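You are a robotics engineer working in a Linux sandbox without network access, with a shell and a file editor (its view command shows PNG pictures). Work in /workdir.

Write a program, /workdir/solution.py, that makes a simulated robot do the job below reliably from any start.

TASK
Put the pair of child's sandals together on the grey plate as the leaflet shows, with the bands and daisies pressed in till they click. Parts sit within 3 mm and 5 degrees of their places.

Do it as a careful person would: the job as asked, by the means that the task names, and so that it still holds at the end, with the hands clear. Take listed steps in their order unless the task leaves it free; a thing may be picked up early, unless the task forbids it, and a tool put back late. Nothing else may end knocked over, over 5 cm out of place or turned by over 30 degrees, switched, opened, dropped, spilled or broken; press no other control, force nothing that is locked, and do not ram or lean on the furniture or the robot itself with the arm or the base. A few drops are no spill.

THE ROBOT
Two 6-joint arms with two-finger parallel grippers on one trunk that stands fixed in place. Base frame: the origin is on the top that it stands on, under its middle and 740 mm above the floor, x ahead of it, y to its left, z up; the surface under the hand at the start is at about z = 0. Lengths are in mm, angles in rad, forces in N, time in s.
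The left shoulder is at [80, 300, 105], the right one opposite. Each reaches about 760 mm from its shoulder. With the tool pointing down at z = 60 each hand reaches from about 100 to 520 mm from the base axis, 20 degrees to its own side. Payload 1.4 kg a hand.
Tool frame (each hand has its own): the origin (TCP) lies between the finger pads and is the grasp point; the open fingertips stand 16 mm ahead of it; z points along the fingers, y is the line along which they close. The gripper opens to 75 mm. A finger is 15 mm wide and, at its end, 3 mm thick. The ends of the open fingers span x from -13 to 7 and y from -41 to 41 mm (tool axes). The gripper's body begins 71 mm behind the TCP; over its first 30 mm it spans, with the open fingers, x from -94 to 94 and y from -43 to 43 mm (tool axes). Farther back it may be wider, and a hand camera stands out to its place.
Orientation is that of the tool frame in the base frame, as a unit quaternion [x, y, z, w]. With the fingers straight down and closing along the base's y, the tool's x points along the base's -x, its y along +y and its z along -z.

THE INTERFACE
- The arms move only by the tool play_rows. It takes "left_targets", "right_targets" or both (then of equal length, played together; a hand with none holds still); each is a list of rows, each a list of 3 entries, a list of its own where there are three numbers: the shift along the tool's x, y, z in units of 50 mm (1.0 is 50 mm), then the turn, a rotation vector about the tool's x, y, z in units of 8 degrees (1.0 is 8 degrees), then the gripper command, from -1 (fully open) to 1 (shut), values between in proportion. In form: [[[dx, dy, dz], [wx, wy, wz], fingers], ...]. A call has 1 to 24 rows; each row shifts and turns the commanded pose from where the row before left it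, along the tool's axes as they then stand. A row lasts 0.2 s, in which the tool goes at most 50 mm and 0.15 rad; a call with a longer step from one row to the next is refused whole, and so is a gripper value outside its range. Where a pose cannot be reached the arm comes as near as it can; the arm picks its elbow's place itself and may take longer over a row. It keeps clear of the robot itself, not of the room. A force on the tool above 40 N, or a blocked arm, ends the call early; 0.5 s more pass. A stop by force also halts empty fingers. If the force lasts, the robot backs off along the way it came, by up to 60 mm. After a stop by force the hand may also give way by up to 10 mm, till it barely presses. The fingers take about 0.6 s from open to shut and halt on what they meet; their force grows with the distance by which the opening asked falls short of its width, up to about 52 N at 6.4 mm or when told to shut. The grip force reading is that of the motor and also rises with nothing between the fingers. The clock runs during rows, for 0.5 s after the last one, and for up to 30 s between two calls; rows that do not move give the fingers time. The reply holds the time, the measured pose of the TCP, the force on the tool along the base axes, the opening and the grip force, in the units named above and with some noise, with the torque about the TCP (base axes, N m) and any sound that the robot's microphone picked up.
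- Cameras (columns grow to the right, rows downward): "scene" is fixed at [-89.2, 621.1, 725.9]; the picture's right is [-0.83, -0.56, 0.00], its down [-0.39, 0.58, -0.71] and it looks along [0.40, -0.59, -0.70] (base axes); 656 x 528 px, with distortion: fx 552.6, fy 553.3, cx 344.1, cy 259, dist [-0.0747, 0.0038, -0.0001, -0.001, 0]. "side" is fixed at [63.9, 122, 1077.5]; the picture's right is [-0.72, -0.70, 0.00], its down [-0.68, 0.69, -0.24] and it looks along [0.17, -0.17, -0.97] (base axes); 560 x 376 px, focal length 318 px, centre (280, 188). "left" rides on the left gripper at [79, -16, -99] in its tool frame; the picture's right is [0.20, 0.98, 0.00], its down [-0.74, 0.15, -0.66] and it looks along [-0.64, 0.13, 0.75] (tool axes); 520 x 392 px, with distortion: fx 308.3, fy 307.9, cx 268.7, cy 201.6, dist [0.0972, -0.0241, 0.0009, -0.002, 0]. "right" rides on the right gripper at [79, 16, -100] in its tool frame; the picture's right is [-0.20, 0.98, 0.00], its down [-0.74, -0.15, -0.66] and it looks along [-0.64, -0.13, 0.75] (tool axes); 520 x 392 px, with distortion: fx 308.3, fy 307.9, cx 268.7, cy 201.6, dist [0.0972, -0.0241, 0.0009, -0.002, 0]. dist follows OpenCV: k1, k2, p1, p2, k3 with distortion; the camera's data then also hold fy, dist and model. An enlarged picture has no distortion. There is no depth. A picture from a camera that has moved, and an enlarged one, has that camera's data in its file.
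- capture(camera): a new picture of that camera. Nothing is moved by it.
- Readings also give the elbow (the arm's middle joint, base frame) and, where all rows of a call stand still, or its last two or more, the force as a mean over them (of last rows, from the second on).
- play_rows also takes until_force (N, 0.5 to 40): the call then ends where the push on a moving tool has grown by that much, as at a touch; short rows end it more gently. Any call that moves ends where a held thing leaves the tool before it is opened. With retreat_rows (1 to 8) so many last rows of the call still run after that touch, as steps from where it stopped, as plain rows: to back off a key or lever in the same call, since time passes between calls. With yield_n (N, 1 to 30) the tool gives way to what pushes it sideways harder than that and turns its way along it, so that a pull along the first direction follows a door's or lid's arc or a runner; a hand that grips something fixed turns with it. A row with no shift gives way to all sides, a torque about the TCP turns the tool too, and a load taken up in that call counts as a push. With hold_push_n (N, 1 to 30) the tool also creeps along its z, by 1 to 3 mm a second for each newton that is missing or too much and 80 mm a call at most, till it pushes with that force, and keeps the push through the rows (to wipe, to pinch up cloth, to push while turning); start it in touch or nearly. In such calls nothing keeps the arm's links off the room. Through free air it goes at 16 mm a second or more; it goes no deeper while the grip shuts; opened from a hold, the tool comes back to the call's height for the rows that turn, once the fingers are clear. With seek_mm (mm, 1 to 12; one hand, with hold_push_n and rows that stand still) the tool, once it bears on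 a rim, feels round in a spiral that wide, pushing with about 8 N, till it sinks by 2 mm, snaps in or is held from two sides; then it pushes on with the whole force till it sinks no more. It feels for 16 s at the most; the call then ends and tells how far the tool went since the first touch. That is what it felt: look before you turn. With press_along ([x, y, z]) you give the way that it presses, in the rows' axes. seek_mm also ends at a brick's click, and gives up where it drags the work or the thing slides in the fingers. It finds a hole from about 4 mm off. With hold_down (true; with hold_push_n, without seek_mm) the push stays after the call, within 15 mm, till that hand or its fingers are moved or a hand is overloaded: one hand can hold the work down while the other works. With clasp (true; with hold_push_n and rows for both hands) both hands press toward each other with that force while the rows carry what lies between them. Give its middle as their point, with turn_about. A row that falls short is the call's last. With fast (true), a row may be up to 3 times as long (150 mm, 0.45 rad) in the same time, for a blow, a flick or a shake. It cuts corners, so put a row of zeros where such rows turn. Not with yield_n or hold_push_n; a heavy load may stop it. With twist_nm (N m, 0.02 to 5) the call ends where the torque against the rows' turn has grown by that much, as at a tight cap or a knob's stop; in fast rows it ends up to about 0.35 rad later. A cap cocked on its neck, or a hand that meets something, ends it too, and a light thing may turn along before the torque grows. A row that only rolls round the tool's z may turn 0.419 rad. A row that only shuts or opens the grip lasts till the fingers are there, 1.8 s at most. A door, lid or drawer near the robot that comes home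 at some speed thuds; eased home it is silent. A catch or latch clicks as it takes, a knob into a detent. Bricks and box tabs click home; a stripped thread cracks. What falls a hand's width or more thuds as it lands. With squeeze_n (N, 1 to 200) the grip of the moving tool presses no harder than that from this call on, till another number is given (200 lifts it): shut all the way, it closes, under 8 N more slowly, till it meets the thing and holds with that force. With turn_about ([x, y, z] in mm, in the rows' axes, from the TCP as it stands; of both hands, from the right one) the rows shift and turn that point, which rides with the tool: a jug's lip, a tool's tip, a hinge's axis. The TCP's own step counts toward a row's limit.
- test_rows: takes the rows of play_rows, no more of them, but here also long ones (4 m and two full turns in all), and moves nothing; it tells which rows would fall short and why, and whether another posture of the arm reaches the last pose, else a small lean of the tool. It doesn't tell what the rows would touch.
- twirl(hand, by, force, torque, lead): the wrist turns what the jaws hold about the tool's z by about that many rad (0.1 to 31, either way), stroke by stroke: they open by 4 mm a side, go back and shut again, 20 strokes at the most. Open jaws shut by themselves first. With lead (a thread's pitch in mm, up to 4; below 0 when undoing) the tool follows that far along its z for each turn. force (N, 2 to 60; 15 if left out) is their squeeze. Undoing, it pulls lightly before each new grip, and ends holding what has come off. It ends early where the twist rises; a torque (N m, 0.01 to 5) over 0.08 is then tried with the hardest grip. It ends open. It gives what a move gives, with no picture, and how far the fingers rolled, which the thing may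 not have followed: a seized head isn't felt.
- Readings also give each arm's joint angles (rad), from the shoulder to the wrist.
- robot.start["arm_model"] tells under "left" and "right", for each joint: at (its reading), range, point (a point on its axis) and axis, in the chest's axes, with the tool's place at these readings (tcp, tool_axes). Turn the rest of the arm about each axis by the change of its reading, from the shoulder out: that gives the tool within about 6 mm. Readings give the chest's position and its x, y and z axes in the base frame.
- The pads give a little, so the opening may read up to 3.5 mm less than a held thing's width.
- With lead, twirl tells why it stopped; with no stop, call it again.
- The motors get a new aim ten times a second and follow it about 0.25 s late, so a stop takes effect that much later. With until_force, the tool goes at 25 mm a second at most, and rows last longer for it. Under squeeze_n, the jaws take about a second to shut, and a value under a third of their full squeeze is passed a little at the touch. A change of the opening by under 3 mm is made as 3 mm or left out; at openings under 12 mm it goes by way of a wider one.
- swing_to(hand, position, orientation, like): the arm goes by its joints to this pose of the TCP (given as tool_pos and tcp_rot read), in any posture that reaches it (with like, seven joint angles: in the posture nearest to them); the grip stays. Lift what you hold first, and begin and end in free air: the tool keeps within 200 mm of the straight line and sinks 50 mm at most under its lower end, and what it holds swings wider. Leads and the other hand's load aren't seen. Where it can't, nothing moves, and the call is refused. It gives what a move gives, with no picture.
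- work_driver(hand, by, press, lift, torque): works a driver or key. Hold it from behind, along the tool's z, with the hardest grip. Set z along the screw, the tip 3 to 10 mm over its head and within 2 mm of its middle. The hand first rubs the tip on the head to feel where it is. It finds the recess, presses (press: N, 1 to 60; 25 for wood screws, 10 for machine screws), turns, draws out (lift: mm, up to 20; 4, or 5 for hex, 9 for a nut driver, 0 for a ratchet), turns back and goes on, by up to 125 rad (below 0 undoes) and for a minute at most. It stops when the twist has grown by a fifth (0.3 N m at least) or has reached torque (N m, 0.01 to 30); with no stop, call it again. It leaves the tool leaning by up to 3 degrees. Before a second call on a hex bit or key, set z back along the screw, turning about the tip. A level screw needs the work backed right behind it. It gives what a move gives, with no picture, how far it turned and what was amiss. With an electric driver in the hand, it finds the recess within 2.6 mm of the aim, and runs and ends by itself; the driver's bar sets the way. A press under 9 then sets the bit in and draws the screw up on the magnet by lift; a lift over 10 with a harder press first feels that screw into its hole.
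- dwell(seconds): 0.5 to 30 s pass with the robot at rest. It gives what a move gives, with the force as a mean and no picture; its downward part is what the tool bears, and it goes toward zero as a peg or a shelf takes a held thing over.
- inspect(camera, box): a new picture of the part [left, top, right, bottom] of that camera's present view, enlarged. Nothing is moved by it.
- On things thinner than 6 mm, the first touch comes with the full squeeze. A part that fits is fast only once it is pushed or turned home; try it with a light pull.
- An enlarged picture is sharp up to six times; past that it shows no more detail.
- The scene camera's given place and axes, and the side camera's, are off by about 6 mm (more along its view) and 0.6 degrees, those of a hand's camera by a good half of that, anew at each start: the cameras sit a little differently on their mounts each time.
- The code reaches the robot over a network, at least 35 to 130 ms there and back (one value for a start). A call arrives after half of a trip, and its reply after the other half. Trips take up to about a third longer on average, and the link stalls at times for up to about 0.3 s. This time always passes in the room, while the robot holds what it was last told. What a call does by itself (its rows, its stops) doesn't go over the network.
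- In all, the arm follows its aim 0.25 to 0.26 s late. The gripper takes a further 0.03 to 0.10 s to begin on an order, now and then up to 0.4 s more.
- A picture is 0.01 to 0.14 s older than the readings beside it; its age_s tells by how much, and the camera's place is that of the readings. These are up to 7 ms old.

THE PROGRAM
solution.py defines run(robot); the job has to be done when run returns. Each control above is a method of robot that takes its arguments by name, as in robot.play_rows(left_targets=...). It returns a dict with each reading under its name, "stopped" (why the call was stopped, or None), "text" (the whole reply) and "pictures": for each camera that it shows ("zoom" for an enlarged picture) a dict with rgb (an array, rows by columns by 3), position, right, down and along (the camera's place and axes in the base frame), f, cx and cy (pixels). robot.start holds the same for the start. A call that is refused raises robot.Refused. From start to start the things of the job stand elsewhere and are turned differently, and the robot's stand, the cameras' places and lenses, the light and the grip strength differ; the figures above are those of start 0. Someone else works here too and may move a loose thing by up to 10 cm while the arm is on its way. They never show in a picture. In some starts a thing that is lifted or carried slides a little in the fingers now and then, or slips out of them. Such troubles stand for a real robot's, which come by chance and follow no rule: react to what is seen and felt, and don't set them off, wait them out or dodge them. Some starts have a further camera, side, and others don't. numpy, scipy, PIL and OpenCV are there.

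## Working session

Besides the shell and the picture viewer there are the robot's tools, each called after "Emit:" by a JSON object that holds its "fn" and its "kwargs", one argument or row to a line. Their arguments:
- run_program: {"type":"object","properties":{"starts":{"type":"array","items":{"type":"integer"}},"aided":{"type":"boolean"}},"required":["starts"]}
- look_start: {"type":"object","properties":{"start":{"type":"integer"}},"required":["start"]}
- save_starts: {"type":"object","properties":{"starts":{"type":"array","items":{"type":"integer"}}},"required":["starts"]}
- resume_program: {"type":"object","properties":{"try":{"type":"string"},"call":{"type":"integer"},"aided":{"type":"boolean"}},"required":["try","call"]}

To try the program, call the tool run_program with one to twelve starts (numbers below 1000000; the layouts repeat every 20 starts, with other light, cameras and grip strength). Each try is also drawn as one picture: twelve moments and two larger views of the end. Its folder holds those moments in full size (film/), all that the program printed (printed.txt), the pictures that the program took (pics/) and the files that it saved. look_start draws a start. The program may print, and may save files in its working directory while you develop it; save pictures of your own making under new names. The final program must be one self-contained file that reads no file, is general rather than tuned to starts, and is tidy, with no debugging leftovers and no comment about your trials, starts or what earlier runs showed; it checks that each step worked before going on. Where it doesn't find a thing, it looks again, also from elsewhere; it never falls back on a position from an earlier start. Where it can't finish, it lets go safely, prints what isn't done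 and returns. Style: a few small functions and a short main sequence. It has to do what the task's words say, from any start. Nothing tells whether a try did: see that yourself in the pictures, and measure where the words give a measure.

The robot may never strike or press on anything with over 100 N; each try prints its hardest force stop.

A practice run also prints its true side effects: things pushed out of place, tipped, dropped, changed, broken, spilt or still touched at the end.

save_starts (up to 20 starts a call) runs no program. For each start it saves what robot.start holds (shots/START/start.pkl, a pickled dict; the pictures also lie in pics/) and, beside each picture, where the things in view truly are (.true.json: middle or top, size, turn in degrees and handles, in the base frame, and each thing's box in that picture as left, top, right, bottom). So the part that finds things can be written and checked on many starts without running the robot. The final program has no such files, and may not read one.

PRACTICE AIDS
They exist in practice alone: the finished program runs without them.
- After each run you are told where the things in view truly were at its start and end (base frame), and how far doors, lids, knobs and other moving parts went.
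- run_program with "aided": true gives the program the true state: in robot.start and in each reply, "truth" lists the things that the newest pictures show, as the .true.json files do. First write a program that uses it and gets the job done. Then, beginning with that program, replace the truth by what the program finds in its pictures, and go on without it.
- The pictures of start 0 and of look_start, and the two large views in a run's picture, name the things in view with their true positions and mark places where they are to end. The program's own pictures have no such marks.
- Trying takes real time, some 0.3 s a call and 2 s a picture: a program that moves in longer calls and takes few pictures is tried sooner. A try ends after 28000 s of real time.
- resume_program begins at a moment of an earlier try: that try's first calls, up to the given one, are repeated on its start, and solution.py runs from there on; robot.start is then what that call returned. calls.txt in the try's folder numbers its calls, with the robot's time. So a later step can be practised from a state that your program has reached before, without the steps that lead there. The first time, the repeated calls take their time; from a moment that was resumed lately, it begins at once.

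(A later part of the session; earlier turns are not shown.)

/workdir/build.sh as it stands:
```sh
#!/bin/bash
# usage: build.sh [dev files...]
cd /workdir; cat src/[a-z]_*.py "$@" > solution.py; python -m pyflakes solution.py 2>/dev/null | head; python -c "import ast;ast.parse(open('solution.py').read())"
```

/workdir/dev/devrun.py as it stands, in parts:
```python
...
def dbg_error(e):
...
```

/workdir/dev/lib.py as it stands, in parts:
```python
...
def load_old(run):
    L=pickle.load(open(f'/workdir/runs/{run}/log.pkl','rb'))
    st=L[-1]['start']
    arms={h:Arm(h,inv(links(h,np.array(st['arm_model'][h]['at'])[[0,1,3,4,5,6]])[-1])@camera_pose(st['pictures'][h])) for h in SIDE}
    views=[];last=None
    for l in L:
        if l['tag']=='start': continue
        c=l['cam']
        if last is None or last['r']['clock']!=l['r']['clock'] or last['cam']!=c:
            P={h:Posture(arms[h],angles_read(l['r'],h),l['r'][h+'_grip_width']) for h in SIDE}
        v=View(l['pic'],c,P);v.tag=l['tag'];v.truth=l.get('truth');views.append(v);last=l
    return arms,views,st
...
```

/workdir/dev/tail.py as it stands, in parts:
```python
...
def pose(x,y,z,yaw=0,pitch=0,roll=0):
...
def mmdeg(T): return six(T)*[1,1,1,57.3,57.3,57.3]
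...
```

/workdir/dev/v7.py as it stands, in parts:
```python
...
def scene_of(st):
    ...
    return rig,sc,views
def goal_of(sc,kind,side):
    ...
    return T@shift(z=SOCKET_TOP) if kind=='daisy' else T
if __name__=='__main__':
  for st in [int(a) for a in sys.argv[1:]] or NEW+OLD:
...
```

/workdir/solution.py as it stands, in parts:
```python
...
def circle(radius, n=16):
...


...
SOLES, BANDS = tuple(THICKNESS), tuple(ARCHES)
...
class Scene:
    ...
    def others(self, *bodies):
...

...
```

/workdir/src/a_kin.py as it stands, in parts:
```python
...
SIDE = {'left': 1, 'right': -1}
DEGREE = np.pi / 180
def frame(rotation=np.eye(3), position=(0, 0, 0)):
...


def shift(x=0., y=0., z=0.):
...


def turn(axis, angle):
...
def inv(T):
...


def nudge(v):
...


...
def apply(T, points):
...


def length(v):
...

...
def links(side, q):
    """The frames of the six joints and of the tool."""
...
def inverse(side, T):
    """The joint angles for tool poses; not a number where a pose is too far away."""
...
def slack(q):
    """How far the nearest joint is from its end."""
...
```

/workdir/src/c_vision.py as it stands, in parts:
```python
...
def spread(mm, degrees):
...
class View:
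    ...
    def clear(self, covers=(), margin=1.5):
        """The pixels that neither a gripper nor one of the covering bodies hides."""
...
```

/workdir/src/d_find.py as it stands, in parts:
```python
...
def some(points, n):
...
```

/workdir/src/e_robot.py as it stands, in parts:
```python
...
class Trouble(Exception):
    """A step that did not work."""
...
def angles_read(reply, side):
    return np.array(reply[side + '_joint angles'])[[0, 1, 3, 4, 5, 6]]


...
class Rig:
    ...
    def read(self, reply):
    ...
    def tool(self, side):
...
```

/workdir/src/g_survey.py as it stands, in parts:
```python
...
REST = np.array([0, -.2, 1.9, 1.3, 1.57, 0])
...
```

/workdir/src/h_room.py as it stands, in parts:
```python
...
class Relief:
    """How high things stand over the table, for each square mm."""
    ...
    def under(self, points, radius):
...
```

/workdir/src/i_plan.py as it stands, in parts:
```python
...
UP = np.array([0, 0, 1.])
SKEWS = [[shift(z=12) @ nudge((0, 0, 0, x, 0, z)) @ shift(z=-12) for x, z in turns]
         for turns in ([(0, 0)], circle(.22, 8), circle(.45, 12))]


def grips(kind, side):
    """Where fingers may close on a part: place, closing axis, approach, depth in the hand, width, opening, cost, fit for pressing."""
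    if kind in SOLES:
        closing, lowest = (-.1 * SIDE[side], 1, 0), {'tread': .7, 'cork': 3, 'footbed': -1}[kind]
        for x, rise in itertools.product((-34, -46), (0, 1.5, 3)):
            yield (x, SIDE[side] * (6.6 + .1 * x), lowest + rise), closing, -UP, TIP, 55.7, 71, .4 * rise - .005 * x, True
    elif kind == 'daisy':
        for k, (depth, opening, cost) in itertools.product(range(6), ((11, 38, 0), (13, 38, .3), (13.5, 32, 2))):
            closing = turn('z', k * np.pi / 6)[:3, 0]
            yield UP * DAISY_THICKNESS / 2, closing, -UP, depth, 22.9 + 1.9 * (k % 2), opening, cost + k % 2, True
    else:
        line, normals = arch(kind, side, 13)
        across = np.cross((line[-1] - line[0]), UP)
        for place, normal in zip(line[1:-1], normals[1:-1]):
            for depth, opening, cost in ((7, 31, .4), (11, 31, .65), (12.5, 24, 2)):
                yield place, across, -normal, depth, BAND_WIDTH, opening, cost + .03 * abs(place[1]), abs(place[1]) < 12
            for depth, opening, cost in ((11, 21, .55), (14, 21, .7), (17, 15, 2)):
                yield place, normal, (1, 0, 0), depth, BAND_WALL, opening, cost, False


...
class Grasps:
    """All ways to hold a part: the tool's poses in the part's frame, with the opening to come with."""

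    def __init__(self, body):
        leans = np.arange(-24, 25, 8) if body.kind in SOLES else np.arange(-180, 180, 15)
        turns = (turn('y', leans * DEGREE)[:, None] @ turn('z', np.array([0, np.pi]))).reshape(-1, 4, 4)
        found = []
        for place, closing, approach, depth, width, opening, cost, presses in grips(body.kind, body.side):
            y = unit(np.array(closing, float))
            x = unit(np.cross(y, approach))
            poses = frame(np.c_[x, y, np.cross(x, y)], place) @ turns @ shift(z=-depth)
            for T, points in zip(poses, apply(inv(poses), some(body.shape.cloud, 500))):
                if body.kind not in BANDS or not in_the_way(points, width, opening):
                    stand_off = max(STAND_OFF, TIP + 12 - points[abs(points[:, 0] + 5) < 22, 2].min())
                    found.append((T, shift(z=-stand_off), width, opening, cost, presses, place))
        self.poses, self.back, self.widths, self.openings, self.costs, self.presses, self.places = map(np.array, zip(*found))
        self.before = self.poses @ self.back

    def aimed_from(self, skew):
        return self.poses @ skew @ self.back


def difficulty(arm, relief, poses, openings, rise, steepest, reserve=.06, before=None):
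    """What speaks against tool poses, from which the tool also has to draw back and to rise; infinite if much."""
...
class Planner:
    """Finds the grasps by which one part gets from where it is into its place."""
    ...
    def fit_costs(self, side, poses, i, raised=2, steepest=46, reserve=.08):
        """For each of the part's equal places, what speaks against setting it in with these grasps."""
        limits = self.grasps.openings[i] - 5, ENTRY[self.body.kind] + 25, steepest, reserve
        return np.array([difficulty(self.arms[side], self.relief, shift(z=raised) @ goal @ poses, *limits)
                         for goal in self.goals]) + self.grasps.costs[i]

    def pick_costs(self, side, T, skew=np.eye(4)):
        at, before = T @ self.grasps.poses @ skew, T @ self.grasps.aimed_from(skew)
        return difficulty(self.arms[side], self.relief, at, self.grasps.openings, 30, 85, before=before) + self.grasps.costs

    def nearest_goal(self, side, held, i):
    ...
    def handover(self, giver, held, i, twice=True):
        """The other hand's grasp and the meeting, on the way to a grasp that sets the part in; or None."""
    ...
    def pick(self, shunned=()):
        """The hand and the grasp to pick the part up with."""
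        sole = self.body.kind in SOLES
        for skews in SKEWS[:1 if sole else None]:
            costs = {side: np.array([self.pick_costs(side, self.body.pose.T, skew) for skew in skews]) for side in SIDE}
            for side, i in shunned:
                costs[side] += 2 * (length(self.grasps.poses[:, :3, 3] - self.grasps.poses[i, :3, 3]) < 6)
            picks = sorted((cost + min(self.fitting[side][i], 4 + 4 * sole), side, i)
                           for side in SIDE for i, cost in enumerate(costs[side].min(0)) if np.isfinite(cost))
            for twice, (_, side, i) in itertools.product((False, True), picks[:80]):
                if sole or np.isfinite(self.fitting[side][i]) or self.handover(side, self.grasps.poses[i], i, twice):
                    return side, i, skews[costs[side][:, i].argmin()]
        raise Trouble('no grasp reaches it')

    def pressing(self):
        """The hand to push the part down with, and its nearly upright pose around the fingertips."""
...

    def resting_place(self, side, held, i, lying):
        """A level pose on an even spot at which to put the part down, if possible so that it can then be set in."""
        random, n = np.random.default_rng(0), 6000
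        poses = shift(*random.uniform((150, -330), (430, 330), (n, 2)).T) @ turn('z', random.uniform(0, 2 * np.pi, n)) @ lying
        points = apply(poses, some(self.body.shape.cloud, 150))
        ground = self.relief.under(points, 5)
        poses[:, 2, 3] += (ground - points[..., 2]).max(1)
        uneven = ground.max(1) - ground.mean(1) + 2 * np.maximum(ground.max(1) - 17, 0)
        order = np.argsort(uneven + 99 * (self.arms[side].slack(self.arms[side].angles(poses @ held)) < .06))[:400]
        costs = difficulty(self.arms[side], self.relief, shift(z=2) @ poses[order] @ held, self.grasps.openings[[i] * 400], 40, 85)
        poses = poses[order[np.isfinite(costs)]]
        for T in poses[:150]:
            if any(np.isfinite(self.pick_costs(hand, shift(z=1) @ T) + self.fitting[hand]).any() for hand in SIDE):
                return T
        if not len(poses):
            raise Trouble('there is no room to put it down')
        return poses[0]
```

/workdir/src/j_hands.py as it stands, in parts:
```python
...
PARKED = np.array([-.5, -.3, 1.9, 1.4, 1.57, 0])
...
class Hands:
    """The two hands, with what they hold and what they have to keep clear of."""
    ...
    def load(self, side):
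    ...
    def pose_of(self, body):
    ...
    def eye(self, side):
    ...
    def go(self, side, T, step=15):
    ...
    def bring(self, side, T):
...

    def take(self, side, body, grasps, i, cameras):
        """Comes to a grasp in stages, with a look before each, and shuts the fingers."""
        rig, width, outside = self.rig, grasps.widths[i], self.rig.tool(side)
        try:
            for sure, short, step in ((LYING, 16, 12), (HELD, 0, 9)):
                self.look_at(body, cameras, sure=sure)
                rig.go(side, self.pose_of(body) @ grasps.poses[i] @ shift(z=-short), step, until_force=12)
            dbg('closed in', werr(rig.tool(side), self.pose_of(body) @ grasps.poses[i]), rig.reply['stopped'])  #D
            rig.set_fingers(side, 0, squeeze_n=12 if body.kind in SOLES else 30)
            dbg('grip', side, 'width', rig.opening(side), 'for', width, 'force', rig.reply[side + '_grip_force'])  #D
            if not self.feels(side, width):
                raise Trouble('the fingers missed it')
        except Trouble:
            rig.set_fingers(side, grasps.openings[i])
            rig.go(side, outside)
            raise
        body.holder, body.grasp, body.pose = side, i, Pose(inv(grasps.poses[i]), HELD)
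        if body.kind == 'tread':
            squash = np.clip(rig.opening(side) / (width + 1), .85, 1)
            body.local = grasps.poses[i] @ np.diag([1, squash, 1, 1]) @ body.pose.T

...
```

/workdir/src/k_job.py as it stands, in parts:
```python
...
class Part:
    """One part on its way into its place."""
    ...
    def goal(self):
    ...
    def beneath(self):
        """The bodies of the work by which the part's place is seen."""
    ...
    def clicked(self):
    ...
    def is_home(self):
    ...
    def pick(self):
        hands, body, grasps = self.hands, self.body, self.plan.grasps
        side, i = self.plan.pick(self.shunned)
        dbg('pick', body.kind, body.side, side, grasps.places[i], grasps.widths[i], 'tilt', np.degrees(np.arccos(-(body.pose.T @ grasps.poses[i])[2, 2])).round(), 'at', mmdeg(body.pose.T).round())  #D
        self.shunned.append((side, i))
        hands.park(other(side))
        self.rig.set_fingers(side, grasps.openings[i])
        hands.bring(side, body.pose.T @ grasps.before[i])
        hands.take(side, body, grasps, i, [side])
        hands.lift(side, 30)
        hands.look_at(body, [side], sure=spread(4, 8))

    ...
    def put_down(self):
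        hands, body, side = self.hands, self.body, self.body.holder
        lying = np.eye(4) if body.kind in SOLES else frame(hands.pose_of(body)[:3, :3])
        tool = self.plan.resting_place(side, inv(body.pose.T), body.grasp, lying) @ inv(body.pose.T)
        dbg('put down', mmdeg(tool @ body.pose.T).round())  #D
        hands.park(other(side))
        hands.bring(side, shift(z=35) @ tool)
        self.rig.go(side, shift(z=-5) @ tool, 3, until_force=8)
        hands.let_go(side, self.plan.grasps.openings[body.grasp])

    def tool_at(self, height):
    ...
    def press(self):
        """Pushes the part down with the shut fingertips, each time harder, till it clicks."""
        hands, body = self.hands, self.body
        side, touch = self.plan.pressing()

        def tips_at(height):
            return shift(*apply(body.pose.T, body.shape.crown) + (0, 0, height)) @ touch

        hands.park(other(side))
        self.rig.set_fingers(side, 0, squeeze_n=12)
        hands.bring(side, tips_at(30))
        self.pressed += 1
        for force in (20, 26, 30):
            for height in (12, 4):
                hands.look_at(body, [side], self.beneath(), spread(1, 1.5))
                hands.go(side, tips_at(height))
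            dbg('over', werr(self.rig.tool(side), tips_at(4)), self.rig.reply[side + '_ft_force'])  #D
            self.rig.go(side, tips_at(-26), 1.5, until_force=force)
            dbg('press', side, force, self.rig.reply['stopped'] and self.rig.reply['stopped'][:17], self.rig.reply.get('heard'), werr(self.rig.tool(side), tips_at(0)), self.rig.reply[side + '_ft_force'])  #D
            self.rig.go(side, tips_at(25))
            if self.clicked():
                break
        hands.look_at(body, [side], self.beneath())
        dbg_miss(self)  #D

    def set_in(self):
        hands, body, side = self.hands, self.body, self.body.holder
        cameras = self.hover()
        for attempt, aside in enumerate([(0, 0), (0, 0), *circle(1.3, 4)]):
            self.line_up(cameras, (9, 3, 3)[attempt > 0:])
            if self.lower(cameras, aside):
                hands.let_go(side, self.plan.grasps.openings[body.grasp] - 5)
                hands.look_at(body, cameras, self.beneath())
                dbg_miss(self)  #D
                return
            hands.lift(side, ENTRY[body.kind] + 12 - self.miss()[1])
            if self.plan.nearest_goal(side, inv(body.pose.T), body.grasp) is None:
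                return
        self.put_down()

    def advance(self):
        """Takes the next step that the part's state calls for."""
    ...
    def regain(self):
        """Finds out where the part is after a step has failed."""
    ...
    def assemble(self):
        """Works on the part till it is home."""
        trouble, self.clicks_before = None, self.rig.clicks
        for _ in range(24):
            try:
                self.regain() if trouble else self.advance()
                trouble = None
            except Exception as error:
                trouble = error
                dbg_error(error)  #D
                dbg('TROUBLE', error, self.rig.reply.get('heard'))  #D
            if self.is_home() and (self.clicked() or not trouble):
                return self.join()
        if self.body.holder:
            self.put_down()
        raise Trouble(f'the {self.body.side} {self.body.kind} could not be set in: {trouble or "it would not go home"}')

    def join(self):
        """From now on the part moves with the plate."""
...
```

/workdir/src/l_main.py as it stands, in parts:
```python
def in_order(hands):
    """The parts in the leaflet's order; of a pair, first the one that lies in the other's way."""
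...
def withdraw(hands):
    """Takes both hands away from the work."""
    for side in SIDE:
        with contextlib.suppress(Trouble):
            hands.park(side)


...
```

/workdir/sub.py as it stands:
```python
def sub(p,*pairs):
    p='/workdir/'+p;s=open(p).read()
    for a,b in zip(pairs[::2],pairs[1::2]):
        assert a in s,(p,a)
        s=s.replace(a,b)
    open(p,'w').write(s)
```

```bash
cd /workdir; python - <<'E'
from sub import sub
sub('src/i_plan.py',
"""        self.before = self.poses @ self.back

    def aimed_from(self, skew):
        return self.poses @ skew @ self.back
""","""        self.before, self.releases = self.poses @ self.back, np.maximum(self.openings - 5, self.widths + 6)
""",
"""        at, before = T @ self.grasps.poses @ skew, T @ self.grasps.aimed_from(skew)
        return difficulty(self.arms[side], self.relief, at, self.grasps.openings, 30, 85, before=before) + self.grasps.costs
""","""        grasps, poses = self.grasps, T @ self.grasps.poses @ skew
        return difficulty(self.arms[side], self.relief, poses, grasps.openings, 30, 85, before=poses @ grasps.back) + grasps.costs
""",
"limits = self.grasps.openings[i] - 5,","limits = self.grasps.releases[i],",
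'''"""The hand and the grasp to pick the part up with."""''','''"""The hand and the grasp to pick the part up with, and how much askew to come if there is no room to come straight."""''',
'''"""All ways to hold a part: the tool's poses in the part's frame, with the opening to come with."""''','''"""All ways to hold a part: the tool's poses in the part's frame, with the openings to come and to leave with."""''')
sub('src/j_hands.py',
"def take(self, side, body, grasps, i, cameras):","def take(self, side, body, grasps, i, cameras, skew=np.eye(4)):",
"grasps.poses[i] @ shift(z=-short)","grasps.poses[i] @ skew @ shift(z=-short)")
sub('src/k_job.py',
"side, i = self.plan.pick(self.shunned)","side, i, skew = self.plan.pick(self.shunned)",
"'at', mmdeg(body.pose.T).round())","'at', mmdeg(body.pose.T).round(), 'skew', mmdeg(skew)[3:], 'cost', grasps.costs[i])",
"""        hands.bring(side, body.pose.T @ grasps.before[i])
        hands.take(side, body, grasps, i, [side])
""","""        hands.bring(side, body.pose.T @ grasps.poses[i] @ skew @ grasps.back[i])
        hands.take(side, body, grasps, i, [side], skew)
""",
"self.plan.grasps.openings[body.grasp] - 5)","self.plan.grasps.releases[body.grasp])",
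"""        trouble, self.clicks_before = None, self.rig.clicks
        for _ in range(24):
            try:
                self.regain() if trouble else self.advance()
                trouble = None
            except Exception as error:
                trouble = error
                dbg_error(error)  #D
                dbg('TROUBLE', error, self.rig.reply.get('heard'))  #D
            if self.is_home() and (self.clicked() or not trouble):
                return self.join()
        if self.body.holder:
            self.put_down()
        raise Trouble(f'the {self.body.side} {self.body.kind} could not be set in: {trouble or "it would not go home"}')
""","""        failed, reason, self.clicks_before = False, 'it would not go home', self.rig.clicks
        for _ in range(24):
            try:
                self.regain() if failed else self.advance()
                failed = False
            except Exception as error:
                failed, reason = True, error
                dbg_error(error)  #D
                dbg('TROUBLE', error, self.rig.reply.get('heard'))  #D
            if self.is_home() and (self.clicked() or not failed):
                return self.join()
        if self.body.holder:
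            with contextlib.suppress(Trouble):
                self.put_down()
        raise Trouble(f'the {self.body.side} {self.body.kind} could not be set in: {reason}')
""")
sub('src/l_main.py',
'''    """Takes both hands away from the work."""
    for side in SIDE:
        with contextlib.suppress(Trouble):
''','''    """Takes both hands away from the work; what one still holds is first lowered till it rests."""
    for side in SIDE:
        with contextlib.suppress(Trouble):
            if hands.load(side):
                hands.rig.go(side, shift(z=-hands.rig.tool(side)[2, 3]) @ hands.rig.tool(side), 4, until_force=8)
                hands.let_go(side, 75)
''')
E
cat > dev/fake.py <<'E'
from v7 import *
import traceback
import lib
NOTES=[]
class Fake:
    Refused=type('Refused',(Exception,),{})
    def __init__(s,rig): s.T={h:links(h,REST)[-1] for h in SIDE};s.w={h:75. for h in SIDE};s.clock=0;s.hold={}
    def reply(s):
        r=dict(stopped=None,clock=s.clock)
        for h in SIDE: r[h+'_joint angles']=np.insert(inverse(h,s.T[h]),2,0);r[h+'_grip_width']=s.w[h];r[h+'_grip_force']=0;r[h+'_ft_force']=0
        return r
    def play_rows(s,until_force=None,squeeze_n=None,**k):
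        (h,rows),=k.items();h=h[:-8];assert len(rows)<=24
        for d,w,f in rows:
            assert length(np.array(d))<=1 and length(np.array(w))*8*DEGREE<=.15
            s.T[h]=s.T[h]@nudge(np.r_[np.array(d)*50,np.array(w)*8*DEGREE]);s.w[h]=max((1-f)*37.5,s.hold.get(h,0));s.clock+=.2
            if slack(inverse(h,s.T[h]))<-.0: NOTES.append('LIMIT')
        s.clock+=.5
        return s.reply()
lib.DEAD_BAND=np.zeros(6)
nop=lambda *a,**k:None
lib.dbg=lib.dbg_miss=nop
lib.dbg_way=lambda side,way:NOTES.append('noway') if not way else None
def look_at(self,body,sides,beneath=(),sure=None):
    if len(beneath) and len(sides)<2 and body.holder and NOTES[-1]!='1cam': NOTES.append('1cam')
Hands.look_at=look_at
_take=Hands.take
def take(self,side,body,grasps,i,cameras,skew=np.eye(4)):
    self.rig.robot.hold[side]=grasps.widths[i];NOTES.append(side[0].upper()+('p' if grasps.widths[i]<5 else '')+'%d'%np.degrees(np.arccos(-self.rig.tool(side)[2,2]))+'!'*bool(grasps.costs[i]>1.99)+'SKEW'*bool(skew[1,1]<.999));_take(self,side,body,grasps,i,cameras,skew)
    body.pose.T=nudge(rng.normal(0,1,6)*spread(1,2))@body.pose.T
Hands.take=take
_lg=Hands.let_go
def let_go(self,side,opening): self.rig.robot.hold[side]=0;_lg(self,side,opening)
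Hands.let_go=let_go
lib.dbg_record=nop
def lower(self,cameras,aside):
    side=self.body.holder;self.hands.look_at(self.body,cameras,self.beneath())
    self.rig.go(side,self.tool_at(0));self.rig.go(side,self.tool_at(0));NOTES.append('>%d'%np.degrees(np.arccos(-self.rig.tool(side)[2,2])));return True
Part.lower=lower
_pr=Part.press
def press(self):
    side,touch=self.plan.pressing();NOTES.append('P'+side[0]+'%d'%np.degrees(np.arccos(-touch[2,2])));self.rig.clicks+=1;_pr(self)
Part.press=press
_pd=Part.put_down
def put_down(self): NOTES.append('DOWN');_pd(self);self.body.pose.T=shift(z=5)@self.body.pose.T
Part.put_down=put_down
rng=np.random.default_rng(0)
if __name__=='__main__':
  for st in [int(a) for a in sys.argv[1:]] or NEW+OLD:
    rig,sc,views=scene_of(st);del views;t0=time.time()
    for b in sc.bodies.values(): b.local=np.eye(4)
    rig.robot=Fake(rig);rig.lag=dict.fromkeys(SIDE,np.zeros(6));rig.clicks=0;rig.fingers=dict.fromkeys(SIDE,-1.);rig.read(rig.robot.reply())
    hands=Hands(rig,sc);NOTES.clear()
    for p in in_order(hands):
            NOTES.append('| '+p.body.kind[:2]+p.body.side[0]);p.clicks_before=rig.clicks
            try:
                for _ in range(8):
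                    p.advance()
                    if not p.body.holder and p.is_home(): break
                else: NOTES.append('STUCK')
            except Trouble as e:
                NOTES.append(str(e).upper())
                for h in SIDE: rig.robot.T[h]=links(h,PARKED)[-1]
                rig.read(rig.robot.reply());p.body.holder=None;p.body.pose.T=p.goal();p.turned=np.eye(4)
            p.join()
    print(st,round(time.time()-t0),round(rig.robot.clock),' '.join(NOTES),flush=True)
E
cd dev; (timeout 560 python fake.py 0 1 2 3 4 5 6 7 8 9 > /tmp/f1.txt 2>&1 &) ; timeout 560 python fake.py 10 11 12 13 14 15 16 17 18 19; cat /tmp/f1.txt
```

```text
10 47 697 | trl L4 >1 | trr R15 DOWN R0 >1 | col L0 >3 | cor R0 >2 | fol L0 >1 | for R0 >3 | inl Lp6 R69! >35 Pr8 | inr Rp29 L35 >21 Pr4 | mil L15 >15 Pr8 | mir R17 >19 Pr4 | tol L22 >29 Pr8 | tor R15 >13 Pr4 | dal L16 >15 Pr8 | dar R7 >46 Pr4
11 52 739 | trl L0 >2 | trr L16 >0 | col L8 >6 | cor R8 >8 | fol L0 >2 | for R0 >3 | inr Rp15 L67 >13 Pr4 | inl Lp12 R63 >16 Pl4 | mil Lp15 R35 >16 Pl4 | mir Rp15 L74 >14 Pr4 | tol L0 >4 Pl4 | tor Rp7 L63 >11 Pr4 | dar R1 >2 Pr4 | dal L15! >15 Pl4
12 48 676 | trl R4 >6 | trr R0 >3 | col L0 >3 | cor R0 >6 | fol L0 >3 | for R0 >2 | inl Lp9 R73 L90 >12 Pr4 | inr Rp20 L61 >21 Pr4 | mil L14 >12 Pr4 | mir R0 >3 Pr4 | tol L14 >12 Pr4 | tor R0 >7 Pr4 | dal L16 >14 Pr8 | dar R1 >1 Pr4
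13 43 684 | trl L0 >2 | trr R0 >0 | col L8 >7 | cor R0 >4 | fol L0 >2 | for R8 >9 | inl L1 >1 Pl4 | inr Rp14 L33 >6 Pr4 | mil L0 >2 Pl4 | mir R0 >3 Pr4 | tol L23! >2 Pl4 | tor Rp7 L76! R58 >42 Pr4 | dal L2 >2 Pl4 | dar R1 >2 Pr4
14 45 664 | trl L6 >4 | trr L11 >4 | col L8 >11 | cor R8 >6 | fol L0 >1 | for R8 >8 | inl L0 >3 Pl4 | inr R45 >1 Pr4 | mir R0 >1 Pr4 | mil Lp14 R77 >13 Pl4 | tol Lp30 R96 >15 Pl4 | tor R0 >3 Pr4 | dal L16 >16 Pl4 | dar R1 >2 Pr4
15 42 663 | trl L0 >0 | trr L7 >11 | col L0 >0 | cor R7 >5 | fol L0 >1 | for R7 >9 | inr Rp15 L61! >35 Pl4 | inl Lp21 R79 >28 Pl4 | mil L3 >1 Pl4 | mir R30 >28 Pl4 | tol L1 >1 Pl4 | tor Rp22 L43! R70 >45 Pl4 | dal L5 >40 Pl4 | dar R31 >31 Pl4
16 46 784 | trl L0 >3 | trr L14 >1 | col L0 >1 | cor R0 >4 | fol L0 >2 | for R0 >1 | inr Rp12 L85! >9 Pl4 | inl Lp14 R33 L93 >1 Pl4 | mil Lp0 R50 >32 Pl4 | mir R15 >15 Pl4 | tor Rp41 Lp66 R48 >41 Pl4 | tol Lp20 R75 >36 Pl4 | dal L3 >2 Pl4 | dar R16 >16 Pl4
17 41 676 | trl L0 >4 | trr L0 >2 | col L0 >0 | cor R8 >3 | fol L0 >2 | for R7 >8 | inl Lp13 R38! >34 Pl0 | inr Rp14 L23 >6 Pl0 | mil L0 >1 Pl0 | mir R14 >17 Pl0 | tor Rp7 L78 >2 Pl0 | tol Lp20 R50! >37 Pl0 | dal L1 >2 Pl0 | dar R41 L62 DOWN THERE IS NO ROOM TO PUT IT DOWN
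18 41 685 | trl L0 >1 | trr R0 >3 | col L0 >1 | cor R0 >1 | fol L0 >2 | for R0 >1 | inl L15 >17 Pr4 | inr Rp20 L53 >21 Pr4 | mir R0 >3 Pr4 | mil Lp5 R63 >16 Pr4 | tor R0 >1 Pr4 | tol Rp21 L47 >36 Pr4 | dal L13 >14 Pr4 | dar R3 >3 Pr4
19 39 680 | trl L0 >1 | trr L7 >7 | col L0 >5 | cor R8 >8 | fol L0 >2 | for R7 >10 | inr Rp12 L61 >35 Pl4 | inl Lp23 R79 L73 >3 Pl4 | mil L0 >1 Pl4 | mir R29 >29 Pl4 | tor R15 >18 Pl4 | tol Lp8 R25 >37 Pl4 | dal L3 >2 Pl4 | dar L15 >14 Pl4
0 56 712 | trl L2 >1 | trr R0 >2 | col L0 >1 | cor R0 >3 | fol L0 >2 | for R0 >1 | inl Lp14 R56 >17 Pl4 | inr Rp3 L79 >42 Pr4 | mil L15 >15 Pl4 | mir R0 >4 Pr4 | tol Lp29 R78 >14 Pl8 | tor Rp21! L78 >39 Pr4 | dal L16 >16 Pl8 | dar R2 >2 Pr4
1 48 680 | trl L0 >0 | trr R0 >2 | col L0 >2 | cor R0 >2 | fol L0 >3 | for R0 >1 | inl Lp13 R72 >35 Pl4 | inr Rp0 L85 >15 Pr4 | mil L0 >1 Pl4 | mir R13 >11 Pr4 | tol Lp7 R75! >35 Pl4 | tor R15 >12 Pr8 | dal L17 >11 Pl4 | dar R16 >14 Pr8
2 49 711 | trl L0 >1 | trr R4 >6 | col L8 >6 | cor R0 >3 | fol L0 >6 | for R0 >3 | inl Lp2 R77 >13 Pl4 | inr Rp13 L39 >12 Pr4 | mil Lp0 R56 >16 Pl4 | mir Rp14 L56 >28 Pr4 | tol L0 >2 Pl4 | tor R0 >7 Pr4 | dal L2 >0 Pl4 | dar R1 >1 Pr4
3 44 671 | trl L10 >10 | trr R4 >8 | col L0 >0 | cor R7 >6 | fol L0 >2 | for R7 >8 | inl Lp20 R91 >23 Pl4 | inr Rp15 L61! >37 Pl4 | mil L0 >3 Pl0 | mir R29 >28 Pl4 | tol Lp54! R75 >38 Pl4 | tor R15 >12 Pl4 | dal L1 >2 Pl4 | dar R15 >17 Pl4
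4 42 665 | trl R6 >4 | trr R9 >4 | col L0 >3 | cor R0 >2 | fol L0 >1 | for R0 >0 | inl Lp14 R67 >18 Pl4 | inr R0 >1 Pr4 | mil L14 >7 Pl4 | mir R0 >1 Pr4 | tol L15 >13 Pl4 | tor Rp7 L70 >11 Pr4 | dal L2 >1 Pl4 | dar R1 >2 Pr4
5 49 693 | trl L7 >0 | trr R6 >3 | col L0 >1 | cor R0 >2 | fol L8 >6 | for R0 >1 | inl Lp9 R72! >35 Pr4 | inr Rp16! L55 >33 Pr4 | mil L14 >17 Pr4 | mir R0 >2 Pr0 | tol Lp30 R79 >4 Pr4 | tor Rp40 L52 >30 Pr4 | dal R2 >5 Pr4 | dar R1 >1 Pr4
Traceback (most recent call last):
  File "/workdir/dev/fake.py", line 50, in <module>
    rig,sc,views=scene_of(st);del views;t0=time.time()
                 ~~~~~~~~^^^^
  File "/workdir/dev/v7.py", line 4, in scene_of
    rig,views,bodies=cal(st);B=fetch(f'/tmp/sc{st}.pkl');sc=Scene(shapes,B.values())
                     ~~~^^^^
  File "/workdir/dev/v3.py", line 4, in cal
    rig,views,bodies=fetch(f'/tmp/cal{st}.pkl',0)
                     ~~~~~^^^^^^^^^^^^^^^^^^^^^^^
  File "/workdir/dev/tail.py", line 44, in fetch
    with open(name,'rb') as f: u=_U(f);u.robot=robot;o=u.load()
         ~~~~^^^^^^^^^^^
FileNotFoundError: [Errno 2] No such file or directory: '/tmp/cal6.pkl'
```

```bash
cd /workdir; python - <<'E'
from sub import sub
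sub('src/i_plan.py',
"""SKEWS = [[shift(z=12) @ nudge((0, 0, 0, x, 0, z)) @ shift(z=-12) for x, z in turns]
         for turns in ([(0, 0)], circle(.22, 8), circle(.45, 12))]
""","""SKEWS = [(shift(z=12) @ nudge((0, 0, 0, x, 0, z)) @ shift(z=-12), cost)
         for turns, cost in (([(0, 0)], 0), (circle(.22, 8), 1.6), (circle(.45, 12), 5)) for x, z in turns]
""",
"(17, 15, 2))","(17, 15, 3))",
"""        sole = self.body.kind in SOLES
        for skews in SKEWS[:1 if sole else None]:
            costs = {side: np.array([self.pick_costs(side, self.body.pose.T, skew) for skew in skews]) for side in SIDE}
            for side, i in shunned:
                costs[side] += 2 * (length(self.grasps.poses[:, :3, 3] - self.grasps.poses[i, :3, 3]) < 6)
            picks = sorted((cost + min(self.fitting[side][i], 4 + 4 * sole), side, i)
                           for side in SIDE for i, cost in enumerate(costs[side].min(0)) if np.isfinite(cost))
            for twice, (_, side, i) in itertools.product((False, True), picks[:80]):
                if sole or np.isfinite(self.fitting[side][i]) or self.handover(side, self.grasps.poses[i], i, twice):
                    return side, i, skews[costs[side][:, i].argmin()]
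        raise Trouble('no grasp reaches it')
""","""        sole, T = self.body.kind in SOLES, self.body.pose.T
        costs = {side: np.array([self.pick_costs(side, T, skew) + cost for skew, cost in SKEWS[:1 if sole else None]]) for side in SIDE}
        for side, i in shunned:
            costs[side] += 2 * (length(self.grasps.poses[:, :3, 3] - self.grasps.poses[i, :3, 3]) < 6)
        picks = sorted((cost + min(self.fitting[side][i], 4 + 4 * sole), side, i)
                       for side in SIDE for i, cost in enumerate(costs[side].min(0)) if np.isfinite(cost))
        for twice, (_, side, i) in itertools.product((False, True), picks[:80]):
            if sole or np.isfinite(self.fitting[side][i]) or self.handover(side, self.grasps.poses[i], i, twice):
                return side, i, SKEWS[costs[side][:, i].argmin()][0]
        raise Trouble('no grasp reaches it')
""")
E
cd dev; cat > v21.py <<'E'
from fake import *
import fake
_pd=Part.put_down
def put_down(self):
    b=self.body;G=self.plan.grasps;print('DOWN',b.holder,b.grasp,G.widths[b.grasp],G.costs[b.grasp],'fit',self.plan.fitting[b.holder][b.grasp],{s:np.sort(self.plan.fitting[s])[:5] for s in SIDE},mmdeg(self.goal()),'held z',b.pose.T[:3,2]);_pd(self)
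Part.put_down=put_down
src=open('fake.py').read().split("if __name__=='__main__':")[1];exec('if 1:'+src)
E
python v21.py 17 17 17 0 3 5
```

```text
17 64 740 | trl L0 >1 | trr L0 >2 | col L0 >1 | cor R8 >7 | fol L0 >1 | for R7 >8 | inl Lp13 R38! >38 Pl0 | inr Rp14 L23 >7 Pl0 | mil L0 >1 Pl0 | mir R14 >15 Pl0 | tor Rp7 L60 >1 Pl0 | tol Lp20 R74 >39 Pl0 | dal L1 >2 Pl0 | dar R34SKEW L55 R79 >16 Pl0
17 72 785 | trl L0 >2 | trr L0 >2 | col L0 >3 | cor R8 >8 | fol L0 >1 | for R7 >8 | inl Lp13 R65 L85 >13 Pl0 | inr Rp14 L55 R83 >11 Pl0 | mil L0 >4 Pl0 | mir R14 noway >11 Pl0 | tor Rp7 L60 >1 Pl0 | tol Lp20 R50 >41 Pl0 | dal L1 >3 Pl0 | dar R34SKEW L55 R79 >15 Pl0
17 64 771 | trl L0 >2 | trr L0 >2 | col L0 >2 | cor R8 >6 | fol L0 >3 | for R7 >5 | inl Lp13 R38! >32 Pl0 | inr Rp14 L55 R61 >13 Pl0 | mil L0 >2 Pl0 | mir R14 >15 Pl0 | tor Rp7 L78 >4 Pl0 | tol Lp20 R50! >38 Pl0 | dal L1 >1 Pl0 | dar R34SKEW L55 R87 >16 Pl0
0 66 763 | trl L2 >3 | trr R0 >2 | col L0 >1 | cor R0 >1 | fol L0 >2 | for R0 >2 | inl Lp14 R86 >19 Pl4 | inr Rp3 L46 R74 >2 Pr4 | mil L15 >16 Pl4 | mir R0 >0 Pr4 | tol Lp29 R78 >13 Pl8 | tor Rp13SKEW L77 R54 L83 >28 Pr4 | dal L16 >15 Pl8 | dar R2 >3 Pr4
3 59 661 | trl L10 >6 | trr R4 >10 | col L0 >0 | cor R7 >11 | fol L0 >1 | for R7 >5 | inl Lp20 R60 >21 Pl4 | inr Rp15 L55 R61 >17 Pl4 | mil L0 >2 Pl0 | mir R29 >32 Pl4 | tol L15SKEW >7 Pl4 | tor R15 >15 Pl4 | dal L1 >4 Pl4 | dar R15 >16 Pl4
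5 62 706 | trl L7 >0 | trr R6 >5 | col L0 >1 | cor R0 >3 | fol L8 >7 | for R0 >1 | inl Lp9 R74! >12 Pr4 | inr Rp16SKEW L46 R74 >0 Pr4 | mil L14 >15 Pr4 | mir R0 >3 Pr0 | tol Lp30 R79 >4 Pr4 | tor Rp40 L52 >30 Pr4 | dal R2 >2 Pr4 | dar R1 >1 Pr4
```

```bash
cd /workdir; python - <<'E'
from sub import sub
sub('src/i_plan.py',
'''    def resting_place(self, side, held, i, lying):
        """A level pose on an even spot at which to put the part down, if possible so that it can then be set in."""
        random, n = np.random.default_rng(0), 6000
        poses = shift(*random.uniform((150, -330), (430, 330), (n, 2)).T) @ turn('z', random.uniform(0, 2 * np.pi, n)) @ lying
        points = apply(poses, some(self.body.shape.cloud, 150))
        ground = self.relief.under(points, 5)
        poses[:, 2, 3] += (ground - points[..., 2]).max(1)
        uneven = ground.max(1) - ground.mean(1) + 2 * np.maximum(ground.max(1) - 17, 0)
''','''    def resting_place(self, side, held, i):
        """A low pose on an even spot at which to put the part down, if possible so that it can then be set in."""
        random, n, sole = np.random.default_rng(0), 6000, self.body.kind in SOLES
        spins = turn('z', random.uniform(0, 2 * np.pi, (2, n)))
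        lying = np.eye(4) if sole else turn('y', np.pi - random.uniform(0, 1, n)) @ spins[1] @ frame(held[:3, :3].T)
        poses = shift(*random.uniform((150, -330), (430, 330), (n, 2)).T) @ spins[0] @ lying
        points = apply(poses, some(self.body.shape.cloud, 150))
        ground, height = self.relief.under(points, 5 if sole else 20), points[..., 2].mean(1) - points[..., 2].min(1)
        poses[:, 2, 3] += (ground - points[..., 2]).max(1)
        uneven = ground.max(1) - ground.mean(1) + 2 * np.maximum(ground.max(1) - 17, 0) + .3 * height
''')
sub('src/k_job.py',
"""        lying = np.eye(4) if body.kind in SOLES else frame(hands.pose_of(body)[:3, :3])
        tool = self.plan.resting_place(side, inv(body.pose.T), body.grasp, lying) @ inv(body.pose.T)
""","""        tool = self.plan.resting_place(side, inv(body.pose.T), body.grasp) @ inv(body.pose.T)
""")
E
cd dev; cat > v22.py <<'E'
from v7 import *
rng=np.random.default_rng(0)
for st in (17,3):
    rig,sc,views=scene_of(st);del views
    for b in sc.bodies.values(): b.local=np.eye(4)
    print('daisy',sc.bodies['daisy','right'].pose.T.round(2))
    for k,b in sc.bodies.items():
        if k[0] in SOLES: b.pose.T=goal_of(sc,*k)
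    for kind in ('instep','toe','daisy'):
        b=sc.bodies[kind,'right'];P=Planner(rig,b,goal_of(sc,kind,'right'),Relief(sc.others(b)))
        for i in rng.integers(len(P.grasps.poses),size=6):
            h=list(SIDE)[i%2];t=time.time()
            try: T=P.resting_place(h,P.grasps.poses[i],i);print(kind,h,P.grasps.widths[i],apply(T,b.shape.centre).round(),'x,z up',T[2,[0,2]].round(2),'tilt',np.degrees(np.arccos(-(T@P.grasps.poses[i])[2,2])).round(),round(time.time()-t,1))
            except Trouble as e: print(kind,h,P.grasps.widths[i],e)
E
python v22.py
```

```text
daisy [[  -0.1     0.92   -0.37  415.53]
 [  -0.95   -0.2    -0.23 -145.48]
 [  -0.29    0.33    0.9    13.34]
 [   0.      0.      0.      1.  ]]
instep left 16.0 [435. 155.  24.] x,z up [ 0.68 -0.7 ] tilt 44.0 22.7
instep right 16.0 [ 247. -225.   36.] x,z up [-0.68  0.24] tilt 51.0 4.4
instep right 16.0 [ 363. -297.   36.] x,z up [-0.7   0.17] tilt 46.0 1.1
instep right 16.0 [ 312. -206.   37.] x,z up [-0.76 -0.63] tilt 52.0 22.6
instep left 16.0 [ 243. -179.   39.] x,z up [0.02 0.16] tilt 43.0 3.5
instep left 16.0 [251. -74.  28.] x,z up [ 0.82 -0.53] tilt 57.0 19.3
toe right 16.0 [ 244. -271.   25.] x,z up [ 0.17 -0.89] tilt 26.0 19.6
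toe right 16.0 [ 166. -299.   23.] x,z up [-0.1  -0.94] tilt 18.0 20.1
toe right 16.0 [ 353. -298.   27.] x,z up [0.69 0.7 ] tilt 45.0 0.2
toe right 16.0 [358. -45.  23.] x,z up [ 0.79 -0.61] tilt 57.0 21.1
toe left 16.0 [317. -57.  32.] x,z up [ 0.71 -0.68] tilt 44.0 20.6
toe left 16.0 [429. 178.  15.] x,z up [-0.09 -0.92] tilt 3.0 20.2
daisy right 24.799999999999997 [ 358. -268.   13.] x,z up [-0.02 -1.  ] tilt 14.0 7.8
daisy left 24.799999999999997 [383. -64.  13.] x,z up [ 0.04 -1.  ] tilt 28.0 7.6
daisy left 24.799999999999997 [ 240. -175.   16.] x,z up [0.22 0.9 ] tilt 22.0 0.2
daisy left 22.9 [301. 281.  24.] x,z up [-0.21 -0.91] tilt 26.0 7.1
daisy left 24.799999999999997 [195. -76.  24.] x,z up [-0.28  0.9 ] tilt 33.0 0.2
daisy right 24.799999999999997 [ 323. -188.   26.] x,z up [0.67 0.74] tilt 48.0 0.2
daisy [[   0.56    0.83   -0.02  449.13]
 [  -0.83    0.56    0.   -243.33]
 [   0.01    0.02    1.     13.53]
 [   0.      0.      0.      1.  ]]
instep left 16.0 [299. 304.  33.] x,z up [-0.76  0.65] tilt 57.0 0.3
instep left 16.0 [346. -98.  47.] x,z up [-0.09  0.04] tilt 12.0 10.9
instep left 3.15 [298. 331.  30.] x,z up [-0.86  0.46] tilt 1.0 1.2
instep right 16.0 [ 363. -105.   40.] x,z up [-0.83  0.43] tilt 57.0 0.3
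instep right 16.0 [ 298. -275.   33.] x,z up [0.76 0.19] tilt 50.0 0.3
instep right 16.0 [411. -87.  42.] x,z up [-0.54  0.78] tilt 37.0 0.3
toe left 16.0 [ 409. -117.   27.] x,z up [-0.57  0.82] tilt 42.0 0.3
toe right 16.0 [ 354. -195.   31.] x,z up [ 0.04 -0.9 ] tilt 29.0 19.0
toe left 16.0 [368. -96.  34.] x,z up [-0.69  0.7 ] tilt 45.0 0.2
toe left 16.0 [360. 242.  35.] x,z up [-0.77  0.64] tilt 53.0 0.3
toe left 16.0 [305. 314.  29.] x,z up [-0.78  0.6 ] tilt 57.0 0.2
toe left 16.0 [ 295. -194.   36.] x,z up [0.86 0.31] tilt 54.0 1.3
daisy right 24.799999999999997 [ 237. -184.   28.] x,z up [-0.37  0.38] tilt 38.0 3.3
daisy right 24.799999999999997 [ 235. -316.   21.] x,z up [-0.11 -0.99] tilt 40.0 7.2
daisy right 22.9 [ 238. -113.   24.] x,z up [-0.17  0.89] tilt 11.0 0.2
daisy right 24.799999999999997 [172. -95.   8.] x,z up [-0.17  0.9 ] tilt 25.0 0.2
daisy right 22.9 [ 251. -204.   24.] x,z up [-0.3   0.89] tilt 29.0 0.2
daisy right 24.799999999999997 [ 323. -188.   16.] x,z up [0.45 0.89] tilt 48.0 0.2
```

```bash
cd /workdir; cat dev/cfg.json; ./build.sh dev/tail.py dev/devrun.py; rm -f runs/03[0-6]*/s[0-9]*.pkl runs/02*/s[0-9]*.pkl
```

```text
{}
```

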